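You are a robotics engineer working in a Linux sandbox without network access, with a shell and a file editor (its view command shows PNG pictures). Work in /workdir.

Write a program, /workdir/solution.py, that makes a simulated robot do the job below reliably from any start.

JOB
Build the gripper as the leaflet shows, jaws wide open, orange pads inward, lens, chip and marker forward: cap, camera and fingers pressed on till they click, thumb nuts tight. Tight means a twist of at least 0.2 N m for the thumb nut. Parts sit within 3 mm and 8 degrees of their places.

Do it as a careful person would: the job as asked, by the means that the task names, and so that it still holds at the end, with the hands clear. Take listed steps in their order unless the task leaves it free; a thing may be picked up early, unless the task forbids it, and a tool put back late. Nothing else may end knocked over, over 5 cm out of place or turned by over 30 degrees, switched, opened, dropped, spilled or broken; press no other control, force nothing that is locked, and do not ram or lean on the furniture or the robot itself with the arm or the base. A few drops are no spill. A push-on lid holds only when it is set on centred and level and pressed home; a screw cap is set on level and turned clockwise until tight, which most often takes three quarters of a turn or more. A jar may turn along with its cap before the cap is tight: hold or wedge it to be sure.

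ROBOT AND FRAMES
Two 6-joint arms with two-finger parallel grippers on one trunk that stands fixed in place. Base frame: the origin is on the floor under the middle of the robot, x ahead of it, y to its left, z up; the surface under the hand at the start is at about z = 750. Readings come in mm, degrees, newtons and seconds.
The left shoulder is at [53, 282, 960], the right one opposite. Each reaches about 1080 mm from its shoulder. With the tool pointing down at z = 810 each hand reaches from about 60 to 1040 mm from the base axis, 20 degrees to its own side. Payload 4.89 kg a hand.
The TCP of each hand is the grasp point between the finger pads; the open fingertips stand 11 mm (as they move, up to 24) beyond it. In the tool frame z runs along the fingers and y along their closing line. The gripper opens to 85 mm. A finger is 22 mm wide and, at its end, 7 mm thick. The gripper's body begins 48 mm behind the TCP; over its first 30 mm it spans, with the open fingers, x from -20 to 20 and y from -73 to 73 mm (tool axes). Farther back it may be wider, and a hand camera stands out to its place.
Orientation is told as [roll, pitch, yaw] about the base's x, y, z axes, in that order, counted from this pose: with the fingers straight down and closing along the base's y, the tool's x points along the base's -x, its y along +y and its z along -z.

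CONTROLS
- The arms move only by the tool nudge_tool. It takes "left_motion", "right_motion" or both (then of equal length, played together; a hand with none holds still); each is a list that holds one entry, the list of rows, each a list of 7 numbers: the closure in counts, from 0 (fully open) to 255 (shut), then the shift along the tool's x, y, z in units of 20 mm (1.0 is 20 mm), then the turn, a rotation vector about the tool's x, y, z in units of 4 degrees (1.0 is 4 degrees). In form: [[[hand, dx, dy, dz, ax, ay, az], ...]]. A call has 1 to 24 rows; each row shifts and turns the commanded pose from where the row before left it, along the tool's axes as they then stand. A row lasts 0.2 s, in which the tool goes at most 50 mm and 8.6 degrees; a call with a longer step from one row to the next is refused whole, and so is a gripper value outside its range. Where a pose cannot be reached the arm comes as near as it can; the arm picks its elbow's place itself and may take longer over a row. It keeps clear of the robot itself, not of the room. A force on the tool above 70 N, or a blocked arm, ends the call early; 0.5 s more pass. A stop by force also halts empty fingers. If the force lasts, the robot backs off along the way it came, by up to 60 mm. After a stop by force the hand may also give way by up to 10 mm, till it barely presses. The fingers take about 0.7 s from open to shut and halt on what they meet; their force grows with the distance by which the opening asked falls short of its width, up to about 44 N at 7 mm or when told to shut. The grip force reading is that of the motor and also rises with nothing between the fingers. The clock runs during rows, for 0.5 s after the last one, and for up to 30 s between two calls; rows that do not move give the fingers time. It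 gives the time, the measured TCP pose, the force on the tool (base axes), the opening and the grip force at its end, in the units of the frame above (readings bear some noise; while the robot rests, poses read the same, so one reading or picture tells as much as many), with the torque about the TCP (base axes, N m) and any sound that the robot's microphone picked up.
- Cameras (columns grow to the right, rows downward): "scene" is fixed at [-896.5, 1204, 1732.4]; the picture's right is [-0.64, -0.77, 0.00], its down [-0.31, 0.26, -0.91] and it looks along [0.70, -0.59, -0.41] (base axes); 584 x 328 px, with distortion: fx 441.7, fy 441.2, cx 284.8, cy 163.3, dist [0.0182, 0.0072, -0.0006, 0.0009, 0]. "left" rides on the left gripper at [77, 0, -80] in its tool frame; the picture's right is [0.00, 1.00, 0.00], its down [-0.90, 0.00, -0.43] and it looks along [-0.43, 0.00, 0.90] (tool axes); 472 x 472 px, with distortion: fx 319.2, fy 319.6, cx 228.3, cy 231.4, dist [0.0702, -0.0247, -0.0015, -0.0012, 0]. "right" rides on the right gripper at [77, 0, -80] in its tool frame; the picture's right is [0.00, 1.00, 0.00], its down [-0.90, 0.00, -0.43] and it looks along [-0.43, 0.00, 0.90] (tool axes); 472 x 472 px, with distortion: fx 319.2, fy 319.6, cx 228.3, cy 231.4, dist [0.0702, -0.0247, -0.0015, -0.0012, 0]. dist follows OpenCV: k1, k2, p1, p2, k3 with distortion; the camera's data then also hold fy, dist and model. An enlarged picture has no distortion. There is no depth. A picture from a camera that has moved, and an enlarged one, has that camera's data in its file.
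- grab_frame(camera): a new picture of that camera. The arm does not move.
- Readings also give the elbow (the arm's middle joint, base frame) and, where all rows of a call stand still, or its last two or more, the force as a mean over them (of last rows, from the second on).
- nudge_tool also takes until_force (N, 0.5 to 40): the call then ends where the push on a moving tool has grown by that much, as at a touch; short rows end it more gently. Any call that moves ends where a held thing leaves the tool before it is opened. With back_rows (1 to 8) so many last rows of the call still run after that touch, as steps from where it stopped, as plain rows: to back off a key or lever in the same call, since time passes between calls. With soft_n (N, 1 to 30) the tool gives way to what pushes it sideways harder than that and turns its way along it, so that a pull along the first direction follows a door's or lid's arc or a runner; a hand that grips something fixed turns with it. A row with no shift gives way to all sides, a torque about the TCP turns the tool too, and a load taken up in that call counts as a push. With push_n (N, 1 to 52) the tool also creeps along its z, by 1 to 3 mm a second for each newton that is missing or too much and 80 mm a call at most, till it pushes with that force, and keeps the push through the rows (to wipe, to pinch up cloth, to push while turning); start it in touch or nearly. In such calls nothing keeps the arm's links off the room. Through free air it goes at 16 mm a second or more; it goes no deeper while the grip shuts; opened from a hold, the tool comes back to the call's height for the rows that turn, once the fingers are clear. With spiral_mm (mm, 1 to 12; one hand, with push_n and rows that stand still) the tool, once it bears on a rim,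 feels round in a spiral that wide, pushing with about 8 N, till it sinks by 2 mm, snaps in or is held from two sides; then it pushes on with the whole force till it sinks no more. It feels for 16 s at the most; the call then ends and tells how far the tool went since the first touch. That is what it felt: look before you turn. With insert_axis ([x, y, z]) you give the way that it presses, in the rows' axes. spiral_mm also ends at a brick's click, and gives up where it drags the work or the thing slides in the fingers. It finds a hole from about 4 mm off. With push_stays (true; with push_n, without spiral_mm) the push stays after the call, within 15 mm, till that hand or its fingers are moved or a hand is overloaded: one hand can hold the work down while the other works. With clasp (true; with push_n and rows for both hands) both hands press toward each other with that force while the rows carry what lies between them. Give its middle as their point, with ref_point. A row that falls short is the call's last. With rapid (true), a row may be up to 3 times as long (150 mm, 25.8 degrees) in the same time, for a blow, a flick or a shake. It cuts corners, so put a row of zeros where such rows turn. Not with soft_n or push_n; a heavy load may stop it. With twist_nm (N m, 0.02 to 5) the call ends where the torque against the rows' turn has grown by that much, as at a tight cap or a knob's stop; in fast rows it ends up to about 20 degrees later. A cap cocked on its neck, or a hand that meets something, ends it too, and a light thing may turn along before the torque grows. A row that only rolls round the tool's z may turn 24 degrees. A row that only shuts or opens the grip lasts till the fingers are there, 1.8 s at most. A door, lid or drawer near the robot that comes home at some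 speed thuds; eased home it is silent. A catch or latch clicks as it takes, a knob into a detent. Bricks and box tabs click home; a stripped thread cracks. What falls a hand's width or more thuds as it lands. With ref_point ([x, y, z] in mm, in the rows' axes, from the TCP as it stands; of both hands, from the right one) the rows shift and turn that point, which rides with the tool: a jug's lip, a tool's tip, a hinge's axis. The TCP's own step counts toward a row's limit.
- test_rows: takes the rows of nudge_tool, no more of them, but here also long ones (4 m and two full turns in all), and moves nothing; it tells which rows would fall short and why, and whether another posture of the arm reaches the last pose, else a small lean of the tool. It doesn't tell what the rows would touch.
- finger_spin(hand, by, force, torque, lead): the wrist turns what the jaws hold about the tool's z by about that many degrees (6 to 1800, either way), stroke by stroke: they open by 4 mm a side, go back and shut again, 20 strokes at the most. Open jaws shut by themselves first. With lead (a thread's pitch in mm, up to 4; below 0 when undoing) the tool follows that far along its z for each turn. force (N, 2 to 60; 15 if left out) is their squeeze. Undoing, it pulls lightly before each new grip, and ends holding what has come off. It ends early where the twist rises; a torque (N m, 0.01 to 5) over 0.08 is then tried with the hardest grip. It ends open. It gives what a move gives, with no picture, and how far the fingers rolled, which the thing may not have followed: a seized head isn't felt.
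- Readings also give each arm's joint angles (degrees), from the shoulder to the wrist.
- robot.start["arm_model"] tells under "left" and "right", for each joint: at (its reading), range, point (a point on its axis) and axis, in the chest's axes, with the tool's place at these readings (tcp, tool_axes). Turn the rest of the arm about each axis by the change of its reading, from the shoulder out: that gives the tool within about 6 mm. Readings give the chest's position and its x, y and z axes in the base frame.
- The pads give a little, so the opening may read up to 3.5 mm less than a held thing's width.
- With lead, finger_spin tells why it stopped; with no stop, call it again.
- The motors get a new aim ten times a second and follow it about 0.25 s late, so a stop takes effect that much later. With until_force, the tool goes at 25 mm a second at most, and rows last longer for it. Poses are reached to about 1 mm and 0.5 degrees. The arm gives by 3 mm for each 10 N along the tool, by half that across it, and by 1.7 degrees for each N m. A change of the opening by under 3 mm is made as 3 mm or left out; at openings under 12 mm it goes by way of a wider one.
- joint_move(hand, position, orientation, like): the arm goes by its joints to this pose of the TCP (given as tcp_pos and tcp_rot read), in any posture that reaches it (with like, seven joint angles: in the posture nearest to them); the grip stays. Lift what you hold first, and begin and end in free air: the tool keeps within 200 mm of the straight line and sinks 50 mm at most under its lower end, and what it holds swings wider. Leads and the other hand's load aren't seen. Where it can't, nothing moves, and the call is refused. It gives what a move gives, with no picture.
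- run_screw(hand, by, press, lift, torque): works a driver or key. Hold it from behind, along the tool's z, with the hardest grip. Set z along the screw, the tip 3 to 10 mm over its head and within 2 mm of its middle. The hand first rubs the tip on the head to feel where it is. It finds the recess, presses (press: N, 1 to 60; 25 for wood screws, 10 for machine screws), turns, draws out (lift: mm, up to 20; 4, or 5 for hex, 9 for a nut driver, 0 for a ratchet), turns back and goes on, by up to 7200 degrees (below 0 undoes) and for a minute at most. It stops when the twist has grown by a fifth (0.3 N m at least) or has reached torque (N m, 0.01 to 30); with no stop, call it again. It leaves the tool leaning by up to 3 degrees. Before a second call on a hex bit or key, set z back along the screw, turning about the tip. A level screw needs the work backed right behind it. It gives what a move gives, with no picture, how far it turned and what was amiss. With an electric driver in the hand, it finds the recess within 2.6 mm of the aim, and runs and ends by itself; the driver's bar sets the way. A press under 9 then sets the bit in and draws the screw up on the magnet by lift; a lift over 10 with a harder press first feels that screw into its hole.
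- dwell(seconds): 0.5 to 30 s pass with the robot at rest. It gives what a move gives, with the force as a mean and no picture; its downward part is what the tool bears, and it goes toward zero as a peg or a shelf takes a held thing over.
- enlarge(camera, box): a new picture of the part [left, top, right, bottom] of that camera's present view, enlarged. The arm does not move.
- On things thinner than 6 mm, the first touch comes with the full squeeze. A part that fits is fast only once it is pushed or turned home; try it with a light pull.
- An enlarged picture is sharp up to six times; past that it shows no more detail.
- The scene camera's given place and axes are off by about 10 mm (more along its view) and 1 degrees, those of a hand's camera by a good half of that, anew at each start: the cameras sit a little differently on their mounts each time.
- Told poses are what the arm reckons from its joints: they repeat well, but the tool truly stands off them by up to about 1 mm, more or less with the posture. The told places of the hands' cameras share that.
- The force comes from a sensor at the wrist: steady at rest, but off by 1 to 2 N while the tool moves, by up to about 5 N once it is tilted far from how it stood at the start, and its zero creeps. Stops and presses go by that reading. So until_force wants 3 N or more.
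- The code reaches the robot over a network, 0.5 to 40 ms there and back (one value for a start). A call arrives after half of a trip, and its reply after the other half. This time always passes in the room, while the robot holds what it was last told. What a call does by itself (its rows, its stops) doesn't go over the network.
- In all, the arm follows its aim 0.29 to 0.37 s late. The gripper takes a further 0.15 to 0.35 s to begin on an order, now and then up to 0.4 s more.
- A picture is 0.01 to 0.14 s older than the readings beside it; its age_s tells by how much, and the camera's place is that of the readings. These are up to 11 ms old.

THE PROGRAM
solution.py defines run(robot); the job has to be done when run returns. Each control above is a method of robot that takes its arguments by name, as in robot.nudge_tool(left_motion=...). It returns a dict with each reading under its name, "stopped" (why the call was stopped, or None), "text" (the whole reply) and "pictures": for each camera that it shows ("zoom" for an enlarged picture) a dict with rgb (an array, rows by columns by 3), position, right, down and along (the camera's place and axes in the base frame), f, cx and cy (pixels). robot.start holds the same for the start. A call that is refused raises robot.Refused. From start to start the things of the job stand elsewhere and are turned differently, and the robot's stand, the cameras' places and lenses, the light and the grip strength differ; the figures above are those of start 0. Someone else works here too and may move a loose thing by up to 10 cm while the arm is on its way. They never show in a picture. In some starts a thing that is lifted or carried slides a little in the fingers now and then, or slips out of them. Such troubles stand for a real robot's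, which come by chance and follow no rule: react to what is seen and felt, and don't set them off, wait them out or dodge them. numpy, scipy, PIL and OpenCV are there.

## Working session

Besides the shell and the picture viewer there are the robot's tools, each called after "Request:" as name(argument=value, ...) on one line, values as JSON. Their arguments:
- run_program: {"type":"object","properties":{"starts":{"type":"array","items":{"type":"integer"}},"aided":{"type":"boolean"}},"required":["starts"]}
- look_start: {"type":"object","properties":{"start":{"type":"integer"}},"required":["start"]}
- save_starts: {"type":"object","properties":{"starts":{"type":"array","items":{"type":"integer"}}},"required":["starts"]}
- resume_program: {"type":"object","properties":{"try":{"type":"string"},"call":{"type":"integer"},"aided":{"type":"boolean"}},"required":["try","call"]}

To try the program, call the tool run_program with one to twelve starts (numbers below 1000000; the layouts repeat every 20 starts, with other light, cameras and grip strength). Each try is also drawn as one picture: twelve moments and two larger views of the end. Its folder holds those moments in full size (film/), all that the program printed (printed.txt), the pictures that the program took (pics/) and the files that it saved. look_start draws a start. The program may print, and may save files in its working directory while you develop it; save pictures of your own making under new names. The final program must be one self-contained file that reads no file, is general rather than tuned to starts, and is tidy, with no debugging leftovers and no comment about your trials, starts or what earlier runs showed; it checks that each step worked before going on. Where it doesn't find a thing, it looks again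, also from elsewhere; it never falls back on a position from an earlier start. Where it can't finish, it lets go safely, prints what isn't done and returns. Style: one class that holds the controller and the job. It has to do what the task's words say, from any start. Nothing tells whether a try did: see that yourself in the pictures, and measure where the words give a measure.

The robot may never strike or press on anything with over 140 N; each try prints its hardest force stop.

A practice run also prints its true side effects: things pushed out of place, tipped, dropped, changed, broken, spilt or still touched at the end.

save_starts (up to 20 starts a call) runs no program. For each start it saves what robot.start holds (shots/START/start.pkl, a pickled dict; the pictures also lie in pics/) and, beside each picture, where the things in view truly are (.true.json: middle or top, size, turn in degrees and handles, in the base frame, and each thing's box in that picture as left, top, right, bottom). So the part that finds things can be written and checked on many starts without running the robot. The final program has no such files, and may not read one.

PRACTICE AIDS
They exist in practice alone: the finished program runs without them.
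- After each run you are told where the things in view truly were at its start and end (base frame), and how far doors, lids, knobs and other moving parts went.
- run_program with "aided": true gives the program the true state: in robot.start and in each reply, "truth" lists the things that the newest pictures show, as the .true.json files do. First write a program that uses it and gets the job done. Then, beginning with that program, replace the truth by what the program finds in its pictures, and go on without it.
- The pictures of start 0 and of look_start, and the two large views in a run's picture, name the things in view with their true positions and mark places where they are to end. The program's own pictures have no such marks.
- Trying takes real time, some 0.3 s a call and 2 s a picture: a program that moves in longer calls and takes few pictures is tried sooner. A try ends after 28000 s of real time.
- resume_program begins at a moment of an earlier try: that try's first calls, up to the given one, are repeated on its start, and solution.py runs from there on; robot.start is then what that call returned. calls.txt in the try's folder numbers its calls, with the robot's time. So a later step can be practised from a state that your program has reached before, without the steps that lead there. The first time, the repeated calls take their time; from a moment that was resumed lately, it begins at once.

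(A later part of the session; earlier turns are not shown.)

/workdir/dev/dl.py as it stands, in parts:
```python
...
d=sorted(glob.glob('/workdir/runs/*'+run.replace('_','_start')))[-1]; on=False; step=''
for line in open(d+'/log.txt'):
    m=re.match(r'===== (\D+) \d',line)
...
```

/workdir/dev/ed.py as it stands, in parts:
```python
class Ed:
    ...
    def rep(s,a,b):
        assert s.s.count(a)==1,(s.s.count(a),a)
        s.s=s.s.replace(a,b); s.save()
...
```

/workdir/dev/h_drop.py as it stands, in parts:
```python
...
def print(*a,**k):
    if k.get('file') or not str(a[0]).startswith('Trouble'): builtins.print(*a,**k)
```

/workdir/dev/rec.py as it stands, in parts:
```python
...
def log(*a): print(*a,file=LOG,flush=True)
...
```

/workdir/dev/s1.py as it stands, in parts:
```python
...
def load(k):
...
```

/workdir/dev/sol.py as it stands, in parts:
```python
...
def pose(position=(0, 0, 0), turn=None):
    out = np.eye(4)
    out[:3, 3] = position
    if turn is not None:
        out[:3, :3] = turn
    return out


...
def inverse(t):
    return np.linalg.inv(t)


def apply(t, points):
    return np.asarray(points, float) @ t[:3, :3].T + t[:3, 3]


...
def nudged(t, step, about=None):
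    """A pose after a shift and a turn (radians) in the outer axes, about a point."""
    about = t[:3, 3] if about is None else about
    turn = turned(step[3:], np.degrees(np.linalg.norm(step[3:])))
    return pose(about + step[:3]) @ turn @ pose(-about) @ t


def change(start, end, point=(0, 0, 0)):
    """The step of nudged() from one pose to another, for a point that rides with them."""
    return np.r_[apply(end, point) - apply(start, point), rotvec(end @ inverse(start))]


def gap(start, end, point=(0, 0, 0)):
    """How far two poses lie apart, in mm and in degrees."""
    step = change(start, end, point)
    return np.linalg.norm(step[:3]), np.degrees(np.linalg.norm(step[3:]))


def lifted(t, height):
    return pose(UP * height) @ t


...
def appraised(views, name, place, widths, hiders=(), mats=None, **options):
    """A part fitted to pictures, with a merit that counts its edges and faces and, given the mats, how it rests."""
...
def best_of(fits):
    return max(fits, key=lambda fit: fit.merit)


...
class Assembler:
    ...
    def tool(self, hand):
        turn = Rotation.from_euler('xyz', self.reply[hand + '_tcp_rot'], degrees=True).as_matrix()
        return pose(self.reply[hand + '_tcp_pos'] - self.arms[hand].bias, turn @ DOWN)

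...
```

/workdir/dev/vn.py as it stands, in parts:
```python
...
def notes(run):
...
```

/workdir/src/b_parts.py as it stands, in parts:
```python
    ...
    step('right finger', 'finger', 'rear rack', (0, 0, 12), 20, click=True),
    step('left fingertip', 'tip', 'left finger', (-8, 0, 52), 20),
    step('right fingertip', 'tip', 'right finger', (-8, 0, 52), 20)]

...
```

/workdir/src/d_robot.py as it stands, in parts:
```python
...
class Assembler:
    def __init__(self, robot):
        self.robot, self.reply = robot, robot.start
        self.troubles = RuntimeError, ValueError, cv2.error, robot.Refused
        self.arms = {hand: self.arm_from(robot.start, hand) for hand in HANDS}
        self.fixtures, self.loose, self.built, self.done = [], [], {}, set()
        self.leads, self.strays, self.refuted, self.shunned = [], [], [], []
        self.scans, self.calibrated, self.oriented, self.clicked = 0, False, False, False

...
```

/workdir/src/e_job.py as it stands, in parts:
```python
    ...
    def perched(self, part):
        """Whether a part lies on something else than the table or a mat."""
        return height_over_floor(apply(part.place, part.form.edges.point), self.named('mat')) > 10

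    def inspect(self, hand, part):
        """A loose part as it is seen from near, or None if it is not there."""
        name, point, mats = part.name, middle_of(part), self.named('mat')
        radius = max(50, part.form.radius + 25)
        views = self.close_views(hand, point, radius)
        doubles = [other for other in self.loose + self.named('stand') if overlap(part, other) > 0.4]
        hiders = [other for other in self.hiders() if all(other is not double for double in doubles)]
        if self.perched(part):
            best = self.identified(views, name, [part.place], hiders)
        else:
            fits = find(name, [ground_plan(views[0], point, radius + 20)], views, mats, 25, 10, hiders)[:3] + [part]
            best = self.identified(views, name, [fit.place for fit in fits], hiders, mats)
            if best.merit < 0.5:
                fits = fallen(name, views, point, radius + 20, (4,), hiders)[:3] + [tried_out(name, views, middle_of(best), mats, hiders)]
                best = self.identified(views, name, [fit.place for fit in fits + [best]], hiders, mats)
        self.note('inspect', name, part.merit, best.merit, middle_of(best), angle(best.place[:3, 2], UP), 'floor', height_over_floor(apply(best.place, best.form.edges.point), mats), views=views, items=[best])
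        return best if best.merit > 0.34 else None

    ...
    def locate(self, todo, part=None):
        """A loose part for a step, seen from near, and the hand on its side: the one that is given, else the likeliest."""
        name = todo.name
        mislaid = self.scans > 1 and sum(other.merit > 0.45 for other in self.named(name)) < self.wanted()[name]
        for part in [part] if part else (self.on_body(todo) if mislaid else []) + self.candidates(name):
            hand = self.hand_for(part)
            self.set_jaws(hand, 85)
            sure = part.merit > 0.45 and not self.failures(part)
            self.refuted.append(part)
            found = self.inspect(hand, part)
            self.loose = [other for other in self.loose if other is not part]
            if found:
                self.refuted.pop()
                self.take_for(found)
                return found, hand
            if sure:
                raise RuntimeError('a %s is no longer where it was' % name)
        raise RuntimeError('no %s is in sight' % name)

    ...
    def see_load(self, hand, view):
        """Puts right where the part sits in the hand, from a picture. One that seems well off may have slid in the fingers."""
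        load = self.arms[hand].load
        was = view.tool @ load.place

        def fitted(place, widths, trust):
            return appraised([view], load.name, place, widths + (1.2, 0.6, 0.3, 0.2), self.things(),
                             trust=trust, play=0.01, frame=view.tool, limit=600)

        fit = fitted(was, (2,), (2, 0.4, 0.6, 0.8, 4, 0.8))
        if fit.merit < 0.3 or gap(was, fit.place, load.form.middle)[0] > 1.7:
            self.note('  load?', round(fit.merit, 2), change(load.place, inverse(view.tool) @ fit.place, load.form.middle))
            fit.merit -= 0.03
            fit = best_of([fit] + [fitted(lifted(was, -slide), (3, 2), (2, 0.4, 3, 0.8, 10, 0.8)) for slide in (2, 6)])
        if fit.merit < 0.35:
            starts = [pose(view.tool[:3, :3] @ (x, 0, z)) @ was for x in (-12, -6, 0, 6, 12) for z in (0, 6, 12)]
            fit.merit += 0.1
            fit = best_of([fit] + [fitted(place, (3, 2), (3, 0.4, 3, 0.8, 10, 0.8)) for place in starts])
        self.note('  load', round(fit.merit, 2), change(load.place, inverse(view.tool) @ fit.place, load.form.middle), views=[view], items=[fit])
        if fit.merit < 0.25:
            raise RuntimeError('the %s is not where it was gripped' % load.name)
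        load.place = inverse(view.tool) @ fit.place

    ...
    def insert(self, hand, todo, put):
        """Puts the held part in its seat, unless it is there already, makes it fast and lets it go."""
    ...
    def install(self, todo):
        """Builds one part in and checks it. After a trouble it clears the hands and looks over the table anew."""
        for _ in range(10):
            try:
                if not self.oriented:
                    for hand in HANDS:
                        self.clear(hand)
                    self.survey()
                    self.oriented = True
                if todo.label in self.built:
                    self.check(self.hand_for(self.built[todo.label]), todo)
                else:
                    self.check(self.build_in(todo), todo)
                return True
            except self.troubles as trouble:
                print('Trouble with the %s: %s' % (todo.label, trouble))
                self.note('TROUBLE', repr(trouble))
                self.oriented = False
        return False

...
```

```bash
cd /workdir && cat dev/vn.py | head -40; sed -n '/def note/,/^Assembler.note/p' dev/h_steps.py dev/rec.py; cat dev/h_steps.py | head -5; ls runs/021_start301 | head; cat dev/build.py
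```

```text
from tools import *
from cl import mk
def notes(run):
    if 'runs/' not in run: run=sorted(glob.glob('/workdir/runs/*'+run))[-1]
    C=calls(run,False); out={}
    with open(run+'/notes.pkl','rb') as f:
        while True:
            try: n,what,V,items,things=pickle.load(f)
            except Exception: break
            out[n]=(what,V,items,things)
    def get(n):
        what,V,items,things=out[n]; R=lambda L:[Record(name=a,form=kind(a).form,place=p) for a,p in L]
        return Record(what=what,views=[mk(C,d) for d in V],items=R(items),things=R([t for t in things if t[0]!='mat']),mats=R([t for t in things if t[0]=='mat']))
    return get
def crop(v,form,place,size=300,pad=1.3,g=.6,hiders=()):
    c=project(v,apply(place,form.middle)); s=v.f/np.linalg.norm(v.pose[:3,3]-apply(place,form.middle)); r=min(max(form.radius,25)*s*pad,250); k=size/(2*r)
    A=np.array([[k,0,size/2-k*c[0]],[0,k,size/2-k*c[1]]]); im=cv2.warpAffine(gam(v.rgb,g).astype(np.uint8),A,(size,size),flags=cv2.INTER_CUBIC)
    e=edge_steps(v,form,place,1,hiders,700)
    if e:
        for u,w in e.pixels@A[:,:2].T+A[:,2]: cv2.circle(im,(int(u*16),int(w*16)),11,(255,0,0),-1,cv2.LINE_AA,4)
    return im
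if __name__=='__main__':
    ims=[];L=[]; cache={}
    for a in sys.argv[1:]:
        run,*ns=a.split(':'); run=run.replace('_','_start') if '_' in run else 'start'+run; g=cache.get(run) or cache.setdefault(run,notes(run))
        for n in ns:
            N=g(int(n)); it=N.items[0]
            for v in N.views: ims.append(crop(v,it.form,it.place,330,hiders=[t for t in N.things if np.abs(t.place-it.place).max()>3 or t.name!=it.name])); L.append('%s #%s %s'%(run[-3:],n,N.what))
    sm(ims,'pics/a.png',min(6,len(ims)),330,L)
def note(self,*a,views=None,items=None):
    tag=''
    if views:
        NN[0]+=1; tag='#%d'%NN[0]
        pickle.dump((NN[0],fmt(a[0]),[dict(n=v.n,pose=v.pose,tool=v.tool,white=v.white,jaws=[j.place for j in v.hiders]) for v in views],
             [(next((n for n in list(HOLDS)+['body','stand','mat'] if kind(n).form is i.form),None),i.place) for i in items],
             [(t.name,t.place) for t in self.things() if t.name in HOLDS or t.name in('body','stand','mat')]),NOTES); NOTES.flush()
    log('%d/%.0f'%(self.robot.n,self.robot.clock),*map(fmt,a),tag)
Assembler.note=note
_install=Assembler.install
def install(self,todo):
    log('=====',todo.label,self.robot.n,self.robot.clock,'cpu %.0f'%time.process_time()); return _install(self,todo)
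Assembler.install=install
def run(robot):
calls.pkl
calls.txt
film
film.png
log.txt
notes.pkl
pics
printed.txt
solution.py
state_122.pkl
import sys,glob
src=''.join(open(f).read() for f in sorted(glob.glob('/workdir/src/*.py')))
open('/workdir/dev/sol.py','w').write(src)
for h in sys.argv[1:]: src+='\n\n'+open('/workdir/dev/'+h+'.py').read()
open('/workdir/solution.py','w').write(src)
compile(src,'solution.py','exec')
```

```bash
cd /workdir && cat > dev/ml.py <<'EOF'
from vn import *
import re,time
def loads(run):
    g=notes(run); rd=sorted(glob.glob('/workdir/runs/*'+run))[-1]; label=''; first=False
    for l in open(rd+'/log.txt'):
        if l.startswith('====='): label=l[6:].split()[:2]
        if '  grip ' in l: first=True
        m=re.search(r'   load ([\d.]+) \[(.*?)\] #(\d+)',l)
        if m and first:
            first=False
            N=g(int(m[3])); it=N.items[0]; v=N.views[0]; ch=np.array(m[2].split(),float); ch[3:]=np.radians(ch[3:])
            ft=inverse(v.tool)@it.place; was=v.tool@nudged(ft,-ch,apply(ft,it.form.middle))
            yield int(m[3]),float(m[1]),N,it,v,was
def show(v,was,fit,form):
    c=change(inverse(v.tool)@was,inverse(v.tool)@fit.place,form.middle); c[3:]=np.degrees(c[3:])
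    return '%.2f[%.1f %.1f %.1f]'%(fit.merit,c[0],c[2],c[4])
if __name__=='__main__':
  runs=sorted(os.path.basename(r) for p in sys.argv[2:] for r in glob.glob('/workdir/runs/%s*'%p))[int(sys.argv[1])::2]
  tot=0
  for run in runs:
    for n,m,N,it,v,was in loads(run):
        tot+=1
        def fitted(place,widths,trust=(2,.4,.6,.8,4,.8)):
            return appraised([v],it.name,place,widths,N.things,trust=trust,play=0.01,frame=v.tool,limit=600)
        base=fitted(was,(2,1.2,.6,.3,.2))
        alts=[fitted(pose(v.tool[:3,:3]@(x,0,z))@was,(1.0,.6,.3,.2)) for x,z in((0,0),(-1.5,0),(1.5,0),(0,2),(0,-1.5))]
        b=best_of(alts); d=change(base.place,b.place,it.form.middle)
        if np.abs(d[:3]).max()>.6 or np.degrees(np.abs(d[3:]).max())>1.5:
            print(run[-3:],n,it.name,'log %.2f'%m,'base',show(v,was,base,it.form),'| narrow',show(v,was,alts[0],it.form),'best',show(v,was,b,it.form),flush=True)
  print('total',tot)
EOF
python3 dev/build.py rec h_steps; cd dev; (time (python3 ml.py 0 019 021 > /tmp/m0.txt 2>&1 & python3 ml.py 1 019 021 > /tmp/m1.txt 2>&1; wait)) 2>&1 | grep real; cat /tmp/m0.txt /tmp/m1.txt | sort -k3,3 | cut -c1-170
```

```text
real	0m0.417s
                   ~~~~^^^^^^^^^^^^^^^^^^^^^^
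                   ~~~~^^^^^^^^^^^^^^^^^^^^^^
    TR=pickle.load(open('dev/truth.pkl','rb'))
    TR=pickle.load(open('dev/truth.pkl','rb'))
FileNotFoundError: [Errno 2] No such file or directory: 'dev/truth.pkl'
FileNotFoundError: [Errno 2] No such file or directory: 'dev/truth.pkl'
    from cl import mk
    from cl import mk
    from vn import *
    from vn import *
  File "/workdir/dev/cl.py", line 2, in <module>
  File "/workdir/dev/cl.py", line 2, in <module>
  File "/workdir/dev/ml.py", line 1, in <module>
  File "/workdir/dev/ml.py", line 1, in <module>
  File "/workdir/dev/vn.py", line 2, in <module>
  File "/workdir/dev/vn.py", line 2, in <module>
Traceback (most recent call last):
Traceback (most recent call last):
```

```bash
cd /workdir; (time (python3 dev/ml.py 0 019 021 > /tmp/m0.txt 2>&1 & python3 dev/ml.py 1 019 021 > /tmp/m1.txt 2>&1; wait)) 2>&1 | grep real; cat /tmp/m0.txt /tmp/m1.txt | sort -k3,3 | cut -c1-170
```

```text
real	0m0.459s
                ^^
                ^^
         ~~~~~~^^^^^^^^^^^^^^^^^^^^^^^^^^^^^^^^^^^^^^^^^^^^^^^^^^^^^^^^^^^^^^^^^^^^^^^^^^^^^^^^^^^^^
         ~~~~~~^^^^^^^^^^^^^^^^^^^^^^^^^^^^^^^^^^^^^^^^^^^^^^^^^^^^^^^^^^^^^^^^^^^^^^^^^^^^^^^^^^^^^
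NameError: name 'os' is not defined. Did you forget to import 'os'?
NameError: name 'os' is not defined. Did you forget to import 'os'?
  File "/workdir/dev/ml.py", line 18, in <genexpr>
  File "/workdir/dev/ml.py", line 18, in <genexpr>
  File "/workdir/dev/ml.py", line 18, in <module>
  File "/workdir/dev/ml.py", line 18, in <module>
    runs=sorted(os.path.basename(r) for p in sys.argv[2:] for r in glob.glob('/workdir/runs/%s*'%p))[int(sys.argv[1])::2]
    runs=sorted(os.path.basename(r) for p in sys.argv[2:] for r in glob.glob('/workdir/runs/%s*'%p))[int(sys.argv[1])::2]
    runs=sorted(os.path.basename(r) for p in sys.argv[2:] for r in glob.glob('/workdir/runs/%s*'%p))[int(sys.argv[1])::2]
    runs=sorted(os.path.basename(r) for p in sys.argv[2:] for r in glob.glob('/workdir/runs/%s*'%p))[int(sys.argv[1])::2]
Traceback (most recent call last):
Traceback (most recent call last):
```

```bash
cd /workdir; sed -i 's/^import re,time/import re,time,os/' dev/ml.py; (time (python3 dev/ml.py 0 019 021 > /tmp/m0.txt 2>&1 & python3 dev/ml.py 1 019 021 > /tmp/m1.txt 2>&1; wait)) 2>&1 | grep real; cat /tmp/m0.txt /tmp/m1.txt | sort -k3,3 | cut -c1-170
```

```text
real	0m32.428s
total 178
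total 188
242 91 camera log 0.63 base 0.63[-0.6 -0.1 -0.4] | narrow 0.63[-0.6 -0.1 -0.4] best 0.66[-0.1 -1.4 -1.2]
250 82 camera log 0.73 base 0.73[-0.2 -0.1 0.1] | narrow 0.73[-0.2 -0.1 0.1] best 0.75[-0.9 2.0 0.8]
253 88 camera log 0.71 base 0.71[-0.4 1.0 0.1] | narrow 0.71[-0.4 1.0 0.1] best 0.75[-0.9 1.9 0.6]
253 92 camera log 0.68 base 0.68[0.3 0.4 -0.3] | narrow 0.68[0.3 0.4 -0.3] best 0.68[-0.4 1.5 0.2]
255 80 camera log 0.62 base 0.62[-0.2 -0.1 -0.8] | narrow 0.62[-0.2 -0.1 -0.8] best 0.63[0.2 -1.2 -1.5]
257 79 camera log 0.67 base 0.67[0.4 0.6 0.1] | narrow 0.67[0.4 0.6 0.1] best 0.67[-0.1 1.4 0.4]
301 80 camera log 0.73 base 0.73[0.3 0.2 -2.6] | narrow 0.73[0.3 0.2 -2.6] best 0.77[-0.1 1.7 -4.8]
301 87 camera log 0.51 base 0.51[-0.3 0.7 -1.0] | narrow 0.51[-0.3 0.7 -0.9] best 0.53[-0.7 1.6 -0.5]
306 91 camera log 0.65 base 0.65[-0.3 0.1 0.3] | narrow 0.65[-0.3 0.1 0.3] best 0.66[-1.8 1.8 -0.3]
308 76 camera log 0.73 base 0.73[0.3 0.0 0.6] | narrow 0.73[0.3 0.0 0.6] best 0.76[0.2 2.0 0.6]
316 86 camera log 0.65 base 0.65[0.1 0.4 -0.0] | narrow 0.65[0.1 0.4 -0.0] best 0.66[-0.4 1.3 0.3]
242 60 cap log 0.61 base 0.61[-0.4 -0.2 3.0] | narrow 0.64[-0.2 -0.2 -2.2] best 0.65[-0.1 -0.3 -2.4]
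243 58 cap log 0.61 base 0.61[0.3 0.2 1.8] | narrow 0.61[0.3 0.2 1.8] best 0.65[0.6 0.0 -3.2]
247 53 cap log 0.47 base 0.47[-0.1 0.2 -0.4] | narrow 0.47[-0.1 0.2 -0.4] best 0.48[-1.2 1.6 -1.3]
257 57 cap log 0.57 base 0.57[0.2 0.3 -0.6] | narrow 0.57[0.2 0.4 0.0] best 0.59[0.4 0.2 -3.6]
300 61 cap log 0.59 base 0.59[-0.3 0.4 -2.5] | narrow 0.59[-0.3 0.4 -2.6] best 0.59[-1.1 1.4 -1.6]
301 57 cap log 0.39 base 0.29[0.1 0.4 2.3] | narrow 0.29[0.1 0.4 2.4] best 0.29[-0.7 1.5 -2.6]
304 59 cap log 0.45 base 0.45[0.4 0.3 2.2] | narrow 0.45[0.5 0.3 2.1] best 0.47[0.5 0.5 -2.9]
305 55 cap log 0.64 base 0.64[-0.1 0.4 -2.9] | narrow 0.64[-0.1 0.4 -2.9] best 0.65[-0.8 1.4 -1.1]
242 99 card log 0.55 base 0.55[0.1 -0.0 0.2] | narrow 0.56[0.2 -0.1 0.2] best 0.57[0.7 -1.5 0.3]
243 86 card log 0.58 base 0.58[0.4 -0.1 -0.2] | narrow 0.59[0.4 -0.1 -0.2] best 0.60[-0.4 1.9 0.2]
247 89 card log 0.53 base 0.53[0.3 -0.0 -0.1] | narrow 0.53[0.3 -0.0 -0.1] best 0.55[0.8 -1.5 0.1]
250 92 card log 0.58 base 0.58[0.1 -0.1 0.7] | narrow 0.58[0.1 -0.1 0.7] best 0.59[0.8 -1.5 0.4]
253 100 card log 0.56 base 0.56[-0.1 -0.0 0.5] | narrow 0.57[-0.1 -0.0 0.5] best 0.58[0.4 -1.5 0.2]
300 101 card log 0.56 base 0.56[0.1 0.0 0.1] | narrow 0.56[0.1 0.0 0.1] best 0.56[0.6 -1.4 0.5]
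304 90 card log 0.55 base 0.55[0.3 0.1 -0.3] | narrow 0.55[0.3 0.1 -0.3] best 0.60[-0.7 2.0 0.1]
305 86 card log 0.53 base 0.53[-0.0 -0.0 0.8] | narrow 0.53[-0.0 -0.0 0.8] best 0.54[0.5 -1.5 0.5]
306 103 card log 0.52 base 0.52[0.1 -0.1 0.6] | narrow 0.52[0.1 -0.1 0.6] best 0.54[-0.7 2.0 0.5]
243 45 cover log 0.74 base 0.74[0.3 -0.2 -0.1] | narrow 0.74[0.3 -0.2 -0.1] best 0.76[0.4 -1.1 0.8]
250 48 cover log 0.64 base 0.63[-0.2 0.5 -0.5] | narrow 0.63[-0.2 0.5 -0.5] best 0.69[-0.0 1.7 0.2]
255 42 cover log 0.75 base 0.75[0.4 0.3 -0.0] | narrow 0.75[0.4 0.3 -0.0] best 0.76[0.4 1.6 -1.3]
305 42 cover log 0.74 base 0.74[-0.0 0.2 -0.3] | narrow 0.74[-0.0 0.2 -0.3] best 0.75[-0.5 1.1 -0.6]
308 51 cover log 0.78 base 0.78[0.0 0.1 0.3] | narrow 0.78[0.0 0.1 0.3] best 0.78[-0.5 1.1 -0.2]
242 127 finger log 0.73 base 0.73[0.3 -0.4 0.1] | narrow 0.73[0.3 -0.4 0.1] best 0.73[0.3 -0.1 -2.1]
242 132 finger log 0.67 base 0.67[-0.4 0.2 1.1] | narrow 0.67[-0.4 0.2 1.1] best 0.68[-1.2 1.5 1.7]
243 108 finger log 0.78 base 0.74[3.2 0.6 -4.0] | narrow 0.74[3.2 0.6 -4.1] best 0.78[2.6 1.9 -1.5]
243 97 finger log 0.72 base 0.72[-0.0 -0.6 0.9] | narrow 0.72[-0.0 -0.6 0.9] best 0.72[0.4 -1.2 -0.6]
247 116 finger log 0.72 base 0.72[-0.2 0.0 0.8] | narrow 0.72[-0.2 0.0 0.8] best 0.74[-0.6 1.6 0.1]
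253 126 finger log 0.68 base 0.68[-0.0 0.0 0.7] | narrow 0.68[-0.0 0.0 0.8] best 0.71[-0.4 1.5 0.2]
257 101 finger log 0.65 base 0.65[0.4 0.2 0.3] | narrow 0.65[0.4 0.2 0.3] best 0.66[-0.6 1.8 1.1]
300 130 finger log 0.61 base 0.61[0.5 0.7 0.2] | narrow 0.61[0.5 0.7 0.2] best 0.66[-0.4 2.2 0.9]
301 106 finger log 0.47 base 0.47[-0.3 0.1 -0.5] | narrow 0.40[-0.3 0.1 -0.4] best 0.44[0.8 -1.3 -0.2]
301 111 finger log 0.53 base 0.53[1.2 -0.1 4.2] | narrow 0.50[0.8 -0.3 1.9] best 0.68[1.4 2.4 1.4]
301 131 finger log 0.52 base 0.52[-0.7 0.2 -0.0] | narrow 0.52[-0.7 0.2 -0.0] best 0.55[-2.3 2.0 -0.4]
304 108 finger log 0.69 base 0.69[-1.0 0.2 0.9] | narrow 0.69[-1.0 0.2 0.9] best 0.70[-1.5 1.7 0.3]
304 117 finger log 0.40 base 0.40[0.3 0.1 -0.0] | narrow 0.42[0.3 0.1 -0.1] best 0.49[-1.3 1.9 -0.5]
304 122 finger log 0.60 base 0.60[1.1 0.9 -1.7] | narrow 0.50[-0.0 0.4 1.0] best 0.69[0.0 2.4 -1.0]
305 97 finger log 0.77 base 0.71[-0.6 0.2 1.0] | narrow 0.71[-0.6 0.2 1.1] best 0.74[-1.1 1.6 3.1]
306 119 finger log 0.76 base 0.76[0.1 -0.1 0.1] | narrow 0.76[0.1 -0.1 0.1] best 0.80[-0.3 1.4 3.4]
306 133 finger log 0.74 base 0.74[1.2 0.6 -0.8] | narrow 0.74[1.2 0.6 -0.8] best 0.79[0.8 2.0 2.2]
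306 138 finger log 0.68 base 0.68[0.1 -0.2 0.8] | narrow 0.68[0.1 -0.2 0.8] best 0.69[0.7 -1.2 0.4]
308 102 finger log 0.72 base 0.72[-0.7 -0.1 0.7] | narrow 0.72[-0.7 -0.1 0.7] best 0.76[-0.1 -0.1 -0.4]
316 105 finger log 0.62 base 0.62[-0.4 0.3 1.3] | narrow 0.62[-0.4 0.3 1.3] best 0.64[-1.1 1.5 1.8]
316 116 finger log 0.66 base 0.67[0.8 0.1 0.6] | narrow 0.67[0.8 0.1 0.6] best 0.70[0.4 1.6 0.0]
318 116 finger log 0.55 base 0.55[0.0 0.2 -0.3] | narrow 0.54[-0.0 0.2 -0.3] best 0.55[-1.5 1.9 -0.9]
242 4 motor log 0.65 base 0.41[1.7 0.4 0.7] | narrow 0.36[0.3 -0.1 -3.6] best 0.57[0.6 2.5 -1.1]
300 4 motor log 0.68 base 0.50[1.8 0.3 -1.5] | narrow 0.43[1.6 0.1 0.1] best 0.61[0.5 2.8 -0.9]
305 4 motor log 0.71 base 0.71[0.2 0.5 -0.6] | narrow 0.71[0.2 0.5 -0.6] best 0.73[-0.5 1.9 0.1]
301 73 nut log 0.57 base 0.46[2.1 1.2 2.0] | narrow 0.46[2.1 1.2 2.1] best 0.56[0.6 2.6 0.4]
305 71 nut log 0.55 base 0.55[0.0 0.3 0.1] | narrow 0.55[0.0 0.3 0.1] best 0.55[-0.7 1.3 -0.6]
318 67 nut log 0.54 base 0.47[1.6 1.1 1.5] | narrow 0.47[1.6 1.1 1.5] best 0.53[0.6 2.4 0.3]
253 36 rack log 0.56 base 0.55[0.5 0.3 1.9] | narrow 0.55[0.5 0.3 1.9] best 0.59[-0.2 1.9 2.6]
255 30 rack log 0.49 base 0.49[-0.6 0.3 1.1] | narrow 0.48[-0.7 0.3 1.1] best 0.51[-1.4 1.9 1.8]
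257 30 rack log 0.48 base 0.48[0.9 0.7 3.8] | narrow 0.47[0.9 0.7 3.7] best 0.50[0.3 1.7 3.3]
258 36 rack log 0.56 base 0.56[0.4 -0.2 -0.9] | narrow 0.56[0.4 -0.2 -0.9] best 0.56[0.8 -1.3 -1.7]
258 42 rack log 0.55 base 0.55[0.1 -0.0 0.8] | narrow 0.55[0.1 -0.0 0.8] best 0.55[-0.5 1.5 1.8]
300 34 rack log 0.58 base 0.58[-0.1 -0.1 -0.7] | narrow 0.58[-0.1 -0.1 -0.7] best 0.60[0.4 -1.3 -1.5]
301 38 rack log 0.43 base 0.43[0.6 -0.3 -0.8] | narrow 0.43[0.6 -0.3 -0.8] best 0.43[1.0 -1.3 0.7]
304 30 rack log 0.58 base 0.58[0.1 1.0 -3.0] | narrow 0.58[0.2 1.0 -3.1] best 0.64[-0.1 2.2 -3.7]
308 33 rack log 0.59 base 0.59[0.2 0.4 0.6] | narrow 0.60[0.3 0.3 0.7] best 0.64[1.2 -1.4 0.7]
316 30 rack log 0.54 base 0.54[0.5 0.1 1.7] | narrow 0.53[0.5 0.1 1.8] best 0.54[1.2 -1.2 1.3]
318 35 rack log 0.51 base 0.51[-0.2 -0.3 -0.7] | narrow 0.51[-0.2 -0.3 -0.7] best 0.52[0.3 -1.5 -1.4]
318 41 rack log 0.47 base 0.47[-0.3 0.2 0.5] | narrow 0.47[-0.3 0.2 0.5] best 0.48[-0.9 1.9 1.8]
242 21 roller log 0.63 base 0.63[0.5 -0.1 1.3] | narrow 0.63[0.5 -0.1 1.2] best 0.65[0.7 -0.3 -0.7]
243 10 roller log 0.54 base 0.54[0.3 -0.4 -0.1] | narrow 0.54[0.3 -0.4 -0.1] best 0.55[1.0 -1.4 -0.2]
247 10 roller log 0.51 base 0.51[0.2 -0.2 0.9] | narrow 0.51[0.2 -0.2 0.9] best 0.52[1.0 -1.4 0.8]
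255 10 roller log 0.56 base 0.56[-0.1 -0.4 1.2] | narrow 0.56[-0.1 -0.4 1.2] best 0.57[0.7 -1.3 1.2]
258 10 roller log 0.56 base 0.56[-0.6 -0.3 1.2] | narrow 0.56[-0.6 -0.3 1.2] best 0.57[-0.4 -0.5 -1.2]
258 18 roller log 0.74 base 0.74[0.5 -0.0 0.1] | narrow 0.74[0.5 -0.0 0.1] best 0.74[1.1 -0.8 0.5]
258 22 roller log 0.57 base 0.57[0.2 -0.0 0.7] | narrow 0.57[0.2 -0.0 0.7] best 0.58[0.9 -1.0 -0.1]
300 12 roller log 0.53 base 0.53[-0.1 -0.1 3.3] | narrow 0.53[-0.1 -0.1 3.4] best 0.54[0.9 -1.5 1.2]
300 20 roller log 0.69 base 0.69[0.0 -0.2 -1.1] | narrow 0.70[0.0 -0.2 -1.1] best 0.70[0.7 -1.1 -1.5]
301 16 roller log 0.61 base 0.61[-0.5 -0.7 -0.9] | narrow 0.61[-0.5 -0.7 -0.9] best 0.62[0.1 -1.4 -0.7]
304 10 roller log 0.53 base 0.53[0.3 -0.1 1.3] | narrow 0.53[0.4 -0.2 1.4] best 0.54[1.4 -1.2 1.3]
304 16 roller log 0.45 base 0.45[-0.2 -0.5 0.1] | narrow 0.45[-0.1 -0.5 0.1] best 0.47[0.6 -1.3 0.1]
305 10 roller log 0.60 base 0.60[-0.2 -0.2 1.6] | narrow 0.60[-0.2 -0.2 1.5] best 0.61[0.6 -1.3 1.5]
305 16 roller log 0.67 base 0.67[0.6 -0.3 -1.0] | narrow 0.67[0.6 -0.3 -1.0] best 0.69[1.3 -1.3 -1.5]
306 16 roller log 0.58 base 0.58[0.9 -0.2 -0.3] | narrow 0.58[0.9 -0.2 -0.3] best 0.60[1.7 -1.2 -0.3]
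308 10 roller log 0.65 base 0.65[-0.1 -0.0 0.6] | narrow 0.65[-0.1 -0.0 0.6] best 0.65[0.8 -1.2 -1.4]
308 19 roller log 0.66 base 0.66[0.0 -0.2 -0.0] | narrow 0.66[0.0 -0.2 0.2] best 0.68[0.7 -1.2 -1.1]
318 12 roller log 0.50 base 0.50[-1.3 -0.8 0.4] | narrow 0.51[-1.3 -0.8 0.6] best 0.54[-0.5 -1.9 0.4]
318 21 roller log 0.53 base 0.54[-0.2 -0.4 -0.4] | narrow 0.53[-0.2 -0.4 -0.4] best 0.55[0.5 -1.4 -0.7]
242 111 tile log 0.54 base 0.54[-0.3 -0.0 -0.1] | narrow 0.58[-0.3 -0.0 -0.1] best 0.58[0.3 -1.5 -0.5]
243 92 tile log 0.63 base 0.63[0.1 0.0 -0.1] | narrow 0.63[0.1 0.0 -0.1] best 0.64[0.7 -1.5 -0.3]
253 113 tile log 0.65 base 0.65[0.6 -0.0 -0.1] | narrow 0.66[0.6 -0.0 -0.1] best 0.66[1.2 -1.5 -0.4]
255 92 tile log 0.49 base 0.49[0.3 0.0 -0.0] | narrow 0.49[0.3 0.0 -0.0] best 0.50[-0.6 1.9 0.4]
300 109 tile log 0.65 base 0.65[-0.0 -0.0 -0.0] | narrow 0.65[-0.0 -0.0 -0.0] best 0.66[0.5 -1.5 -0.3]
301 101 tile log 0.61 base 0.61[1.6 0.1 -0.9] | narrow 0.61[1.6 0.1 -0.9] best 0.62[0.8 2.0 -0.6]
304 98 tile log 0.58 base 0.58[0.2 -0.1 -0.5] | narrow 0.58[0.2 -0.1 -0.5] best 0.59[0.9 -1.5 -0.8]
316 98 tile log 0.56 base 0.56[-0.0 0.1 -0.6] | narrow 0.56[-0.0 0.1 -0.6] best 0.57[-0.7 0.1 -1.6]
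242 144 tip log 0.60 base 0.60[-0.4 0.1 0.7] | narrow 0.60[-0.4 0.1 0.7] best 0.65[-1.6 2.0 1.4]
242 154 tip log 0.57 base 0.57[-0.3 0.1 1.5] | narrow 0.57[-0.3 0.1 1.5] best 0.62[-1.4 1.5 -1.1]
242 157 tip log 0.70 base 0.70[0.3 0.4 0.3] | narrow 0.70[0.3 0.4 0.3] best 0.74[-0.9 1.7 -0.1]
243 121 tip log 0.61 base 0.61[-0.4 0.1 0.2] | narrow 0.61[-0.4 0.1 0.2] best 0.65[-1.5 1.9 0.9]
243 129 tip log 0.39 base 0.39[-0.2 0.5 -0.2] | narrow 0.39[-0.2 0.5 -0.2] best 0.49[-1.4 2.3 1.1]
247 132 tip log 0.46 base 0.46[-1.0 0.4 -0.0] | narrow 0.46[-0.9 0.4 -0.0] best 0.52[-2.1 2.0 1.5]
250 129 tip log 0.47 base 0.47[-1.1 0.8 0.3] | narrow 0.47[-1.1 0.8 0.3] best 0.55[-2.2 2.1 1.6]
250 135 tip log 0.47 base 0.47[0.5 0.3 0.6] | narrow 0.50[0.6 0.2 0.7] best 0.51[-0.8 2.0 -1.8]
250 138 tip log 0.72 base 0.72[-1.2 0.8 -1.3] | narrow 0.72[-1.2 0.8 -1.3] best 0.80[-2.3 2.2 -1.7]
250 143 tip log 0.69 base 0.69[-0.3 0.4 0.9] | narrow 0.69[-0.3 0.4 0.9] best 0.70[-1.3 1.6 2.2]
253 145 tip log 0.43 base 0.43[-0.1 0.4 -0.1] | narrow 0.43[-0.1 0.4 -0.1] best 0.50[-1.4 2.4 1.4]
255 129 tip log 0.59 base 0.59[-0.5 0.0 1.0] | narrow 0.59[-0.5 0.0 1.0] best 0.63[-1.9 1.7 1.8]
257 125 tip log 0.54 base 0.54[0.5 0.0 0.4] | narrow 0.54[0.5 0.0 0.4] best 0.62[-0.8 2.1 1.1]
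257 133 tip log 0.52 base 0.52[0.9 -0.0 0.3] | narrow 0.52[0.9 -0.0 0.3] best 0.62[-0.5 2.2 1.1]
300 146 tip log 0.40 base 0.40[-0.4 0.5 0.0] | narrow 0.40[-0.4 0.5 0.0] best 0.50[-1.7 2.4 1.5]
300 165 tip log 0.65 base 0.64[0.3 0.6 0.0] | narrow 0.65[0.3 0.6 0.0] best 0.65[-0.6 1.7 1.1]
301 146 tip log 0.51 base 0.33[1.5 0.6 -2.5] | narrow 0.31[-0.3 0.3 1.2] best 0.36[0.1 2.6 -1.1]
301 157 tip log 0.53 base 0.53[0.1 -0.1 0.0] | narrow 0.53[0.1 -0.1 0.0] best 0.56[-1.3 2.0 0.8]
304 141 tip log 0.42 base 0.42[-0.3 0.5 0.0] | narrow 0.42[-0.3 0.5 0.0] best 0.50[-1.7 2.5 1.2]
305 121 tip log 0.35 base 0.35[0.3 0.4 -0.3] | narrow 0.35[0.3 0.4 -0.3] best 0.46[-1.0 2.6 0.6]
306 146 tip log 0.49 base 0.50[1.4 0.0 -2.2] | narrow 0.49[1.1 -0.0 0.1] best 0.60[-0.3 2.2 0.8]
306 171 tip log 0.45 base 0.45[-0.4 0.7 0.0] | narrow 0.45[-0.4 0.7 0.0] best 0.54[-1.6 2.2 1.5]
308 133 tip log 0.44 base 0.44[-0.3 0.2 0.6] | narrow 0.43[-0.3 0.2 0.5] best 0.46[-1.6 2.4 -3.3]
308 138 tip log 0.47 base 0.48[-0.3 0.5 0.2] | narrow 0.48[-0.4 0.7 0.7] best 0.57[-1.6 2.6 1.5]
316 124 tip log 0.63 base 0.63[0.7 0.6 0.7] | narrow 0.63[0.8 0.6 0.7] best 0.65[-0.1 1.7 1.8]
316 135 tip log 0.39 base 0.39[-0.2 0.6 -0.3] | narrow 0.38[-0.1 0.4 -0.4] best 0.48[-1.4 2.3 1.2]
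```

```bash
cd /workdir && cat > /tmp/e.py <<'EOF'
import sys; sys.path.insert(0,'dev')
from ed import Ed
e=Ed('src/e_job.py')
e.rep("return best if best.merit > 0.34 else None","return best if best.merit > (0.42 if self.perched(best) else 0.34) else None")
e.rep("mislaid = self.scans > 1 and sum(","mislaid = name in self.troubled and sum(")
e.rep("                self.oriented = False\n        return False","                self.troubled.add(todo.name)\n                self.oriented = False\n        return False")
e.rep("        if fit.merit < 0.3 or gap(was, fit.place, load.form.middle)[0] > 1.7:\n","        off, turn = gap(was, fit.place, load.form.middle)\n        if fit.merit < 0.3 or off > 1.7 or turn > 3.5:\n")
d=Ed('src/d_robot.py')
d.rep("self.fixtures, self.loose, self.built, self.done = [], [], {}, set()","self.fixtures, self.loose, self.built, self.done, self.troubled = [], [], {}, set(), set()")
b=Ed('src/b_parts.py')
b.rep("'left finger', (-8, 0, 52), 20)","'left finger', (-8, 0, 52), 20, short=1)")
b.rep("'right finger', (-8, 0, 52), 20)","'right finger', (-8, 0, 52), 20, short=1)")
EOF
cat dev/ed.py; python3 /tmp/e.py; python3 dev/build.py rec h_steps; grep -n "troubled\|short=1\|turn > 3.5" src/*.py | cut -c1-150
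cat > /tmp/t.py <<'EOF'
import sys; sys.path.insert(0,'/workdir/dev')
from ml import *
for run in '021_start301','019_start257','021_start304','021_start300':
  for n,m,N,it,v,was in loads(run):
    def fitted(place,widths,trust): return appraised([v],it.name,place,widths+(1.2,.6,.3,.2),N.things,trust=trust,play=0.01,frame=v.tool,limit=600)
    base=fitted(was,(2,),(2,.4,.6,.8,4,.8))
    if gap(was,base.place,it.form.middle)[1]>3: print(run,n,it.name,show(v,was,base,it.form),[show(v,was,fitted(lifted(was,-s),(3,2),(2,.4,3,.8,10,.8)),it.form) for s in(2,6)])
EOF
python3 /tmp/t.py
```

```text
class Ed:
    def __init__(s,p): s.p='/workdir/'+p; s.s=open(s.p).read()
    def rep(s,a,b):
        assert s.s.count(a)==1,(s.s.count(a),a)
        s.s=s.s.replace(a,b); s.save()
    def fn(s,name,text):
        """replace a whole function or method"""
        import re
        m=re.search(r'^( *)def %s\('%name,s.s,re.M); ind=m.group(1); a=m.start()
        e=re.compile(r'\n+(?= {0,%d}\S)'%len(ind)).search(s.s,m.end())
        b=e.start() if e else len(s.s)
        s.s=s.s[:a]+text.strip('\n')+(s.s[b:] if e else '\n'); s.save()
    def save(s): open(s.p,'w').write(s.s)
src/b_parts.py:230:    step('left fingertip', 'tip', 'left finger', (-8, 0, 52), 20, short=1),
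src/b_parts.py:231:    step('right fingertip', 'tip', 'right finger', (-8, 0, 52), 20, short=1)]
src/d_robot.py:111:        self.fixtures, self.loose, self.built, self.done, self.troubled = [], [], {}, set(), set()
src/e_job.py:244:        mislaid = name in self.troubled and sum(other.merit > 0.45 for other in self.named(name)) < self.wanted()[name]
src/e_job.py:505:        if fit.merit < 0.3 or off > 1.7 or turn > 3.5:
src/e_job.py:740:                self.troubled.add(todo.name)
021_start301 111 finger 0.53[1.2 -0.1 4.2] ['0.71[0.9 3.2 1.6]', '0.70[0.4 4.1 1.8]']
019_start257 30 rack 0.48[0.9 0.7 3.8] ['0.50[0.4 1.4 3.5]', '0.50[0.3 1.5 3.5]']
021_start304 30 rack 0.58[0.1 1.0 -3.0] ['0.64[-0.1 2.3 -3.9]', '0.64[-0.1 2.4 -4.0]']
021_start300 12 roller 0.53[-0.1 -0.1 3.3] ['0.53[0.1 -0.4 3.8]', '0.25[-0.0 5.3 -15.4]']
```

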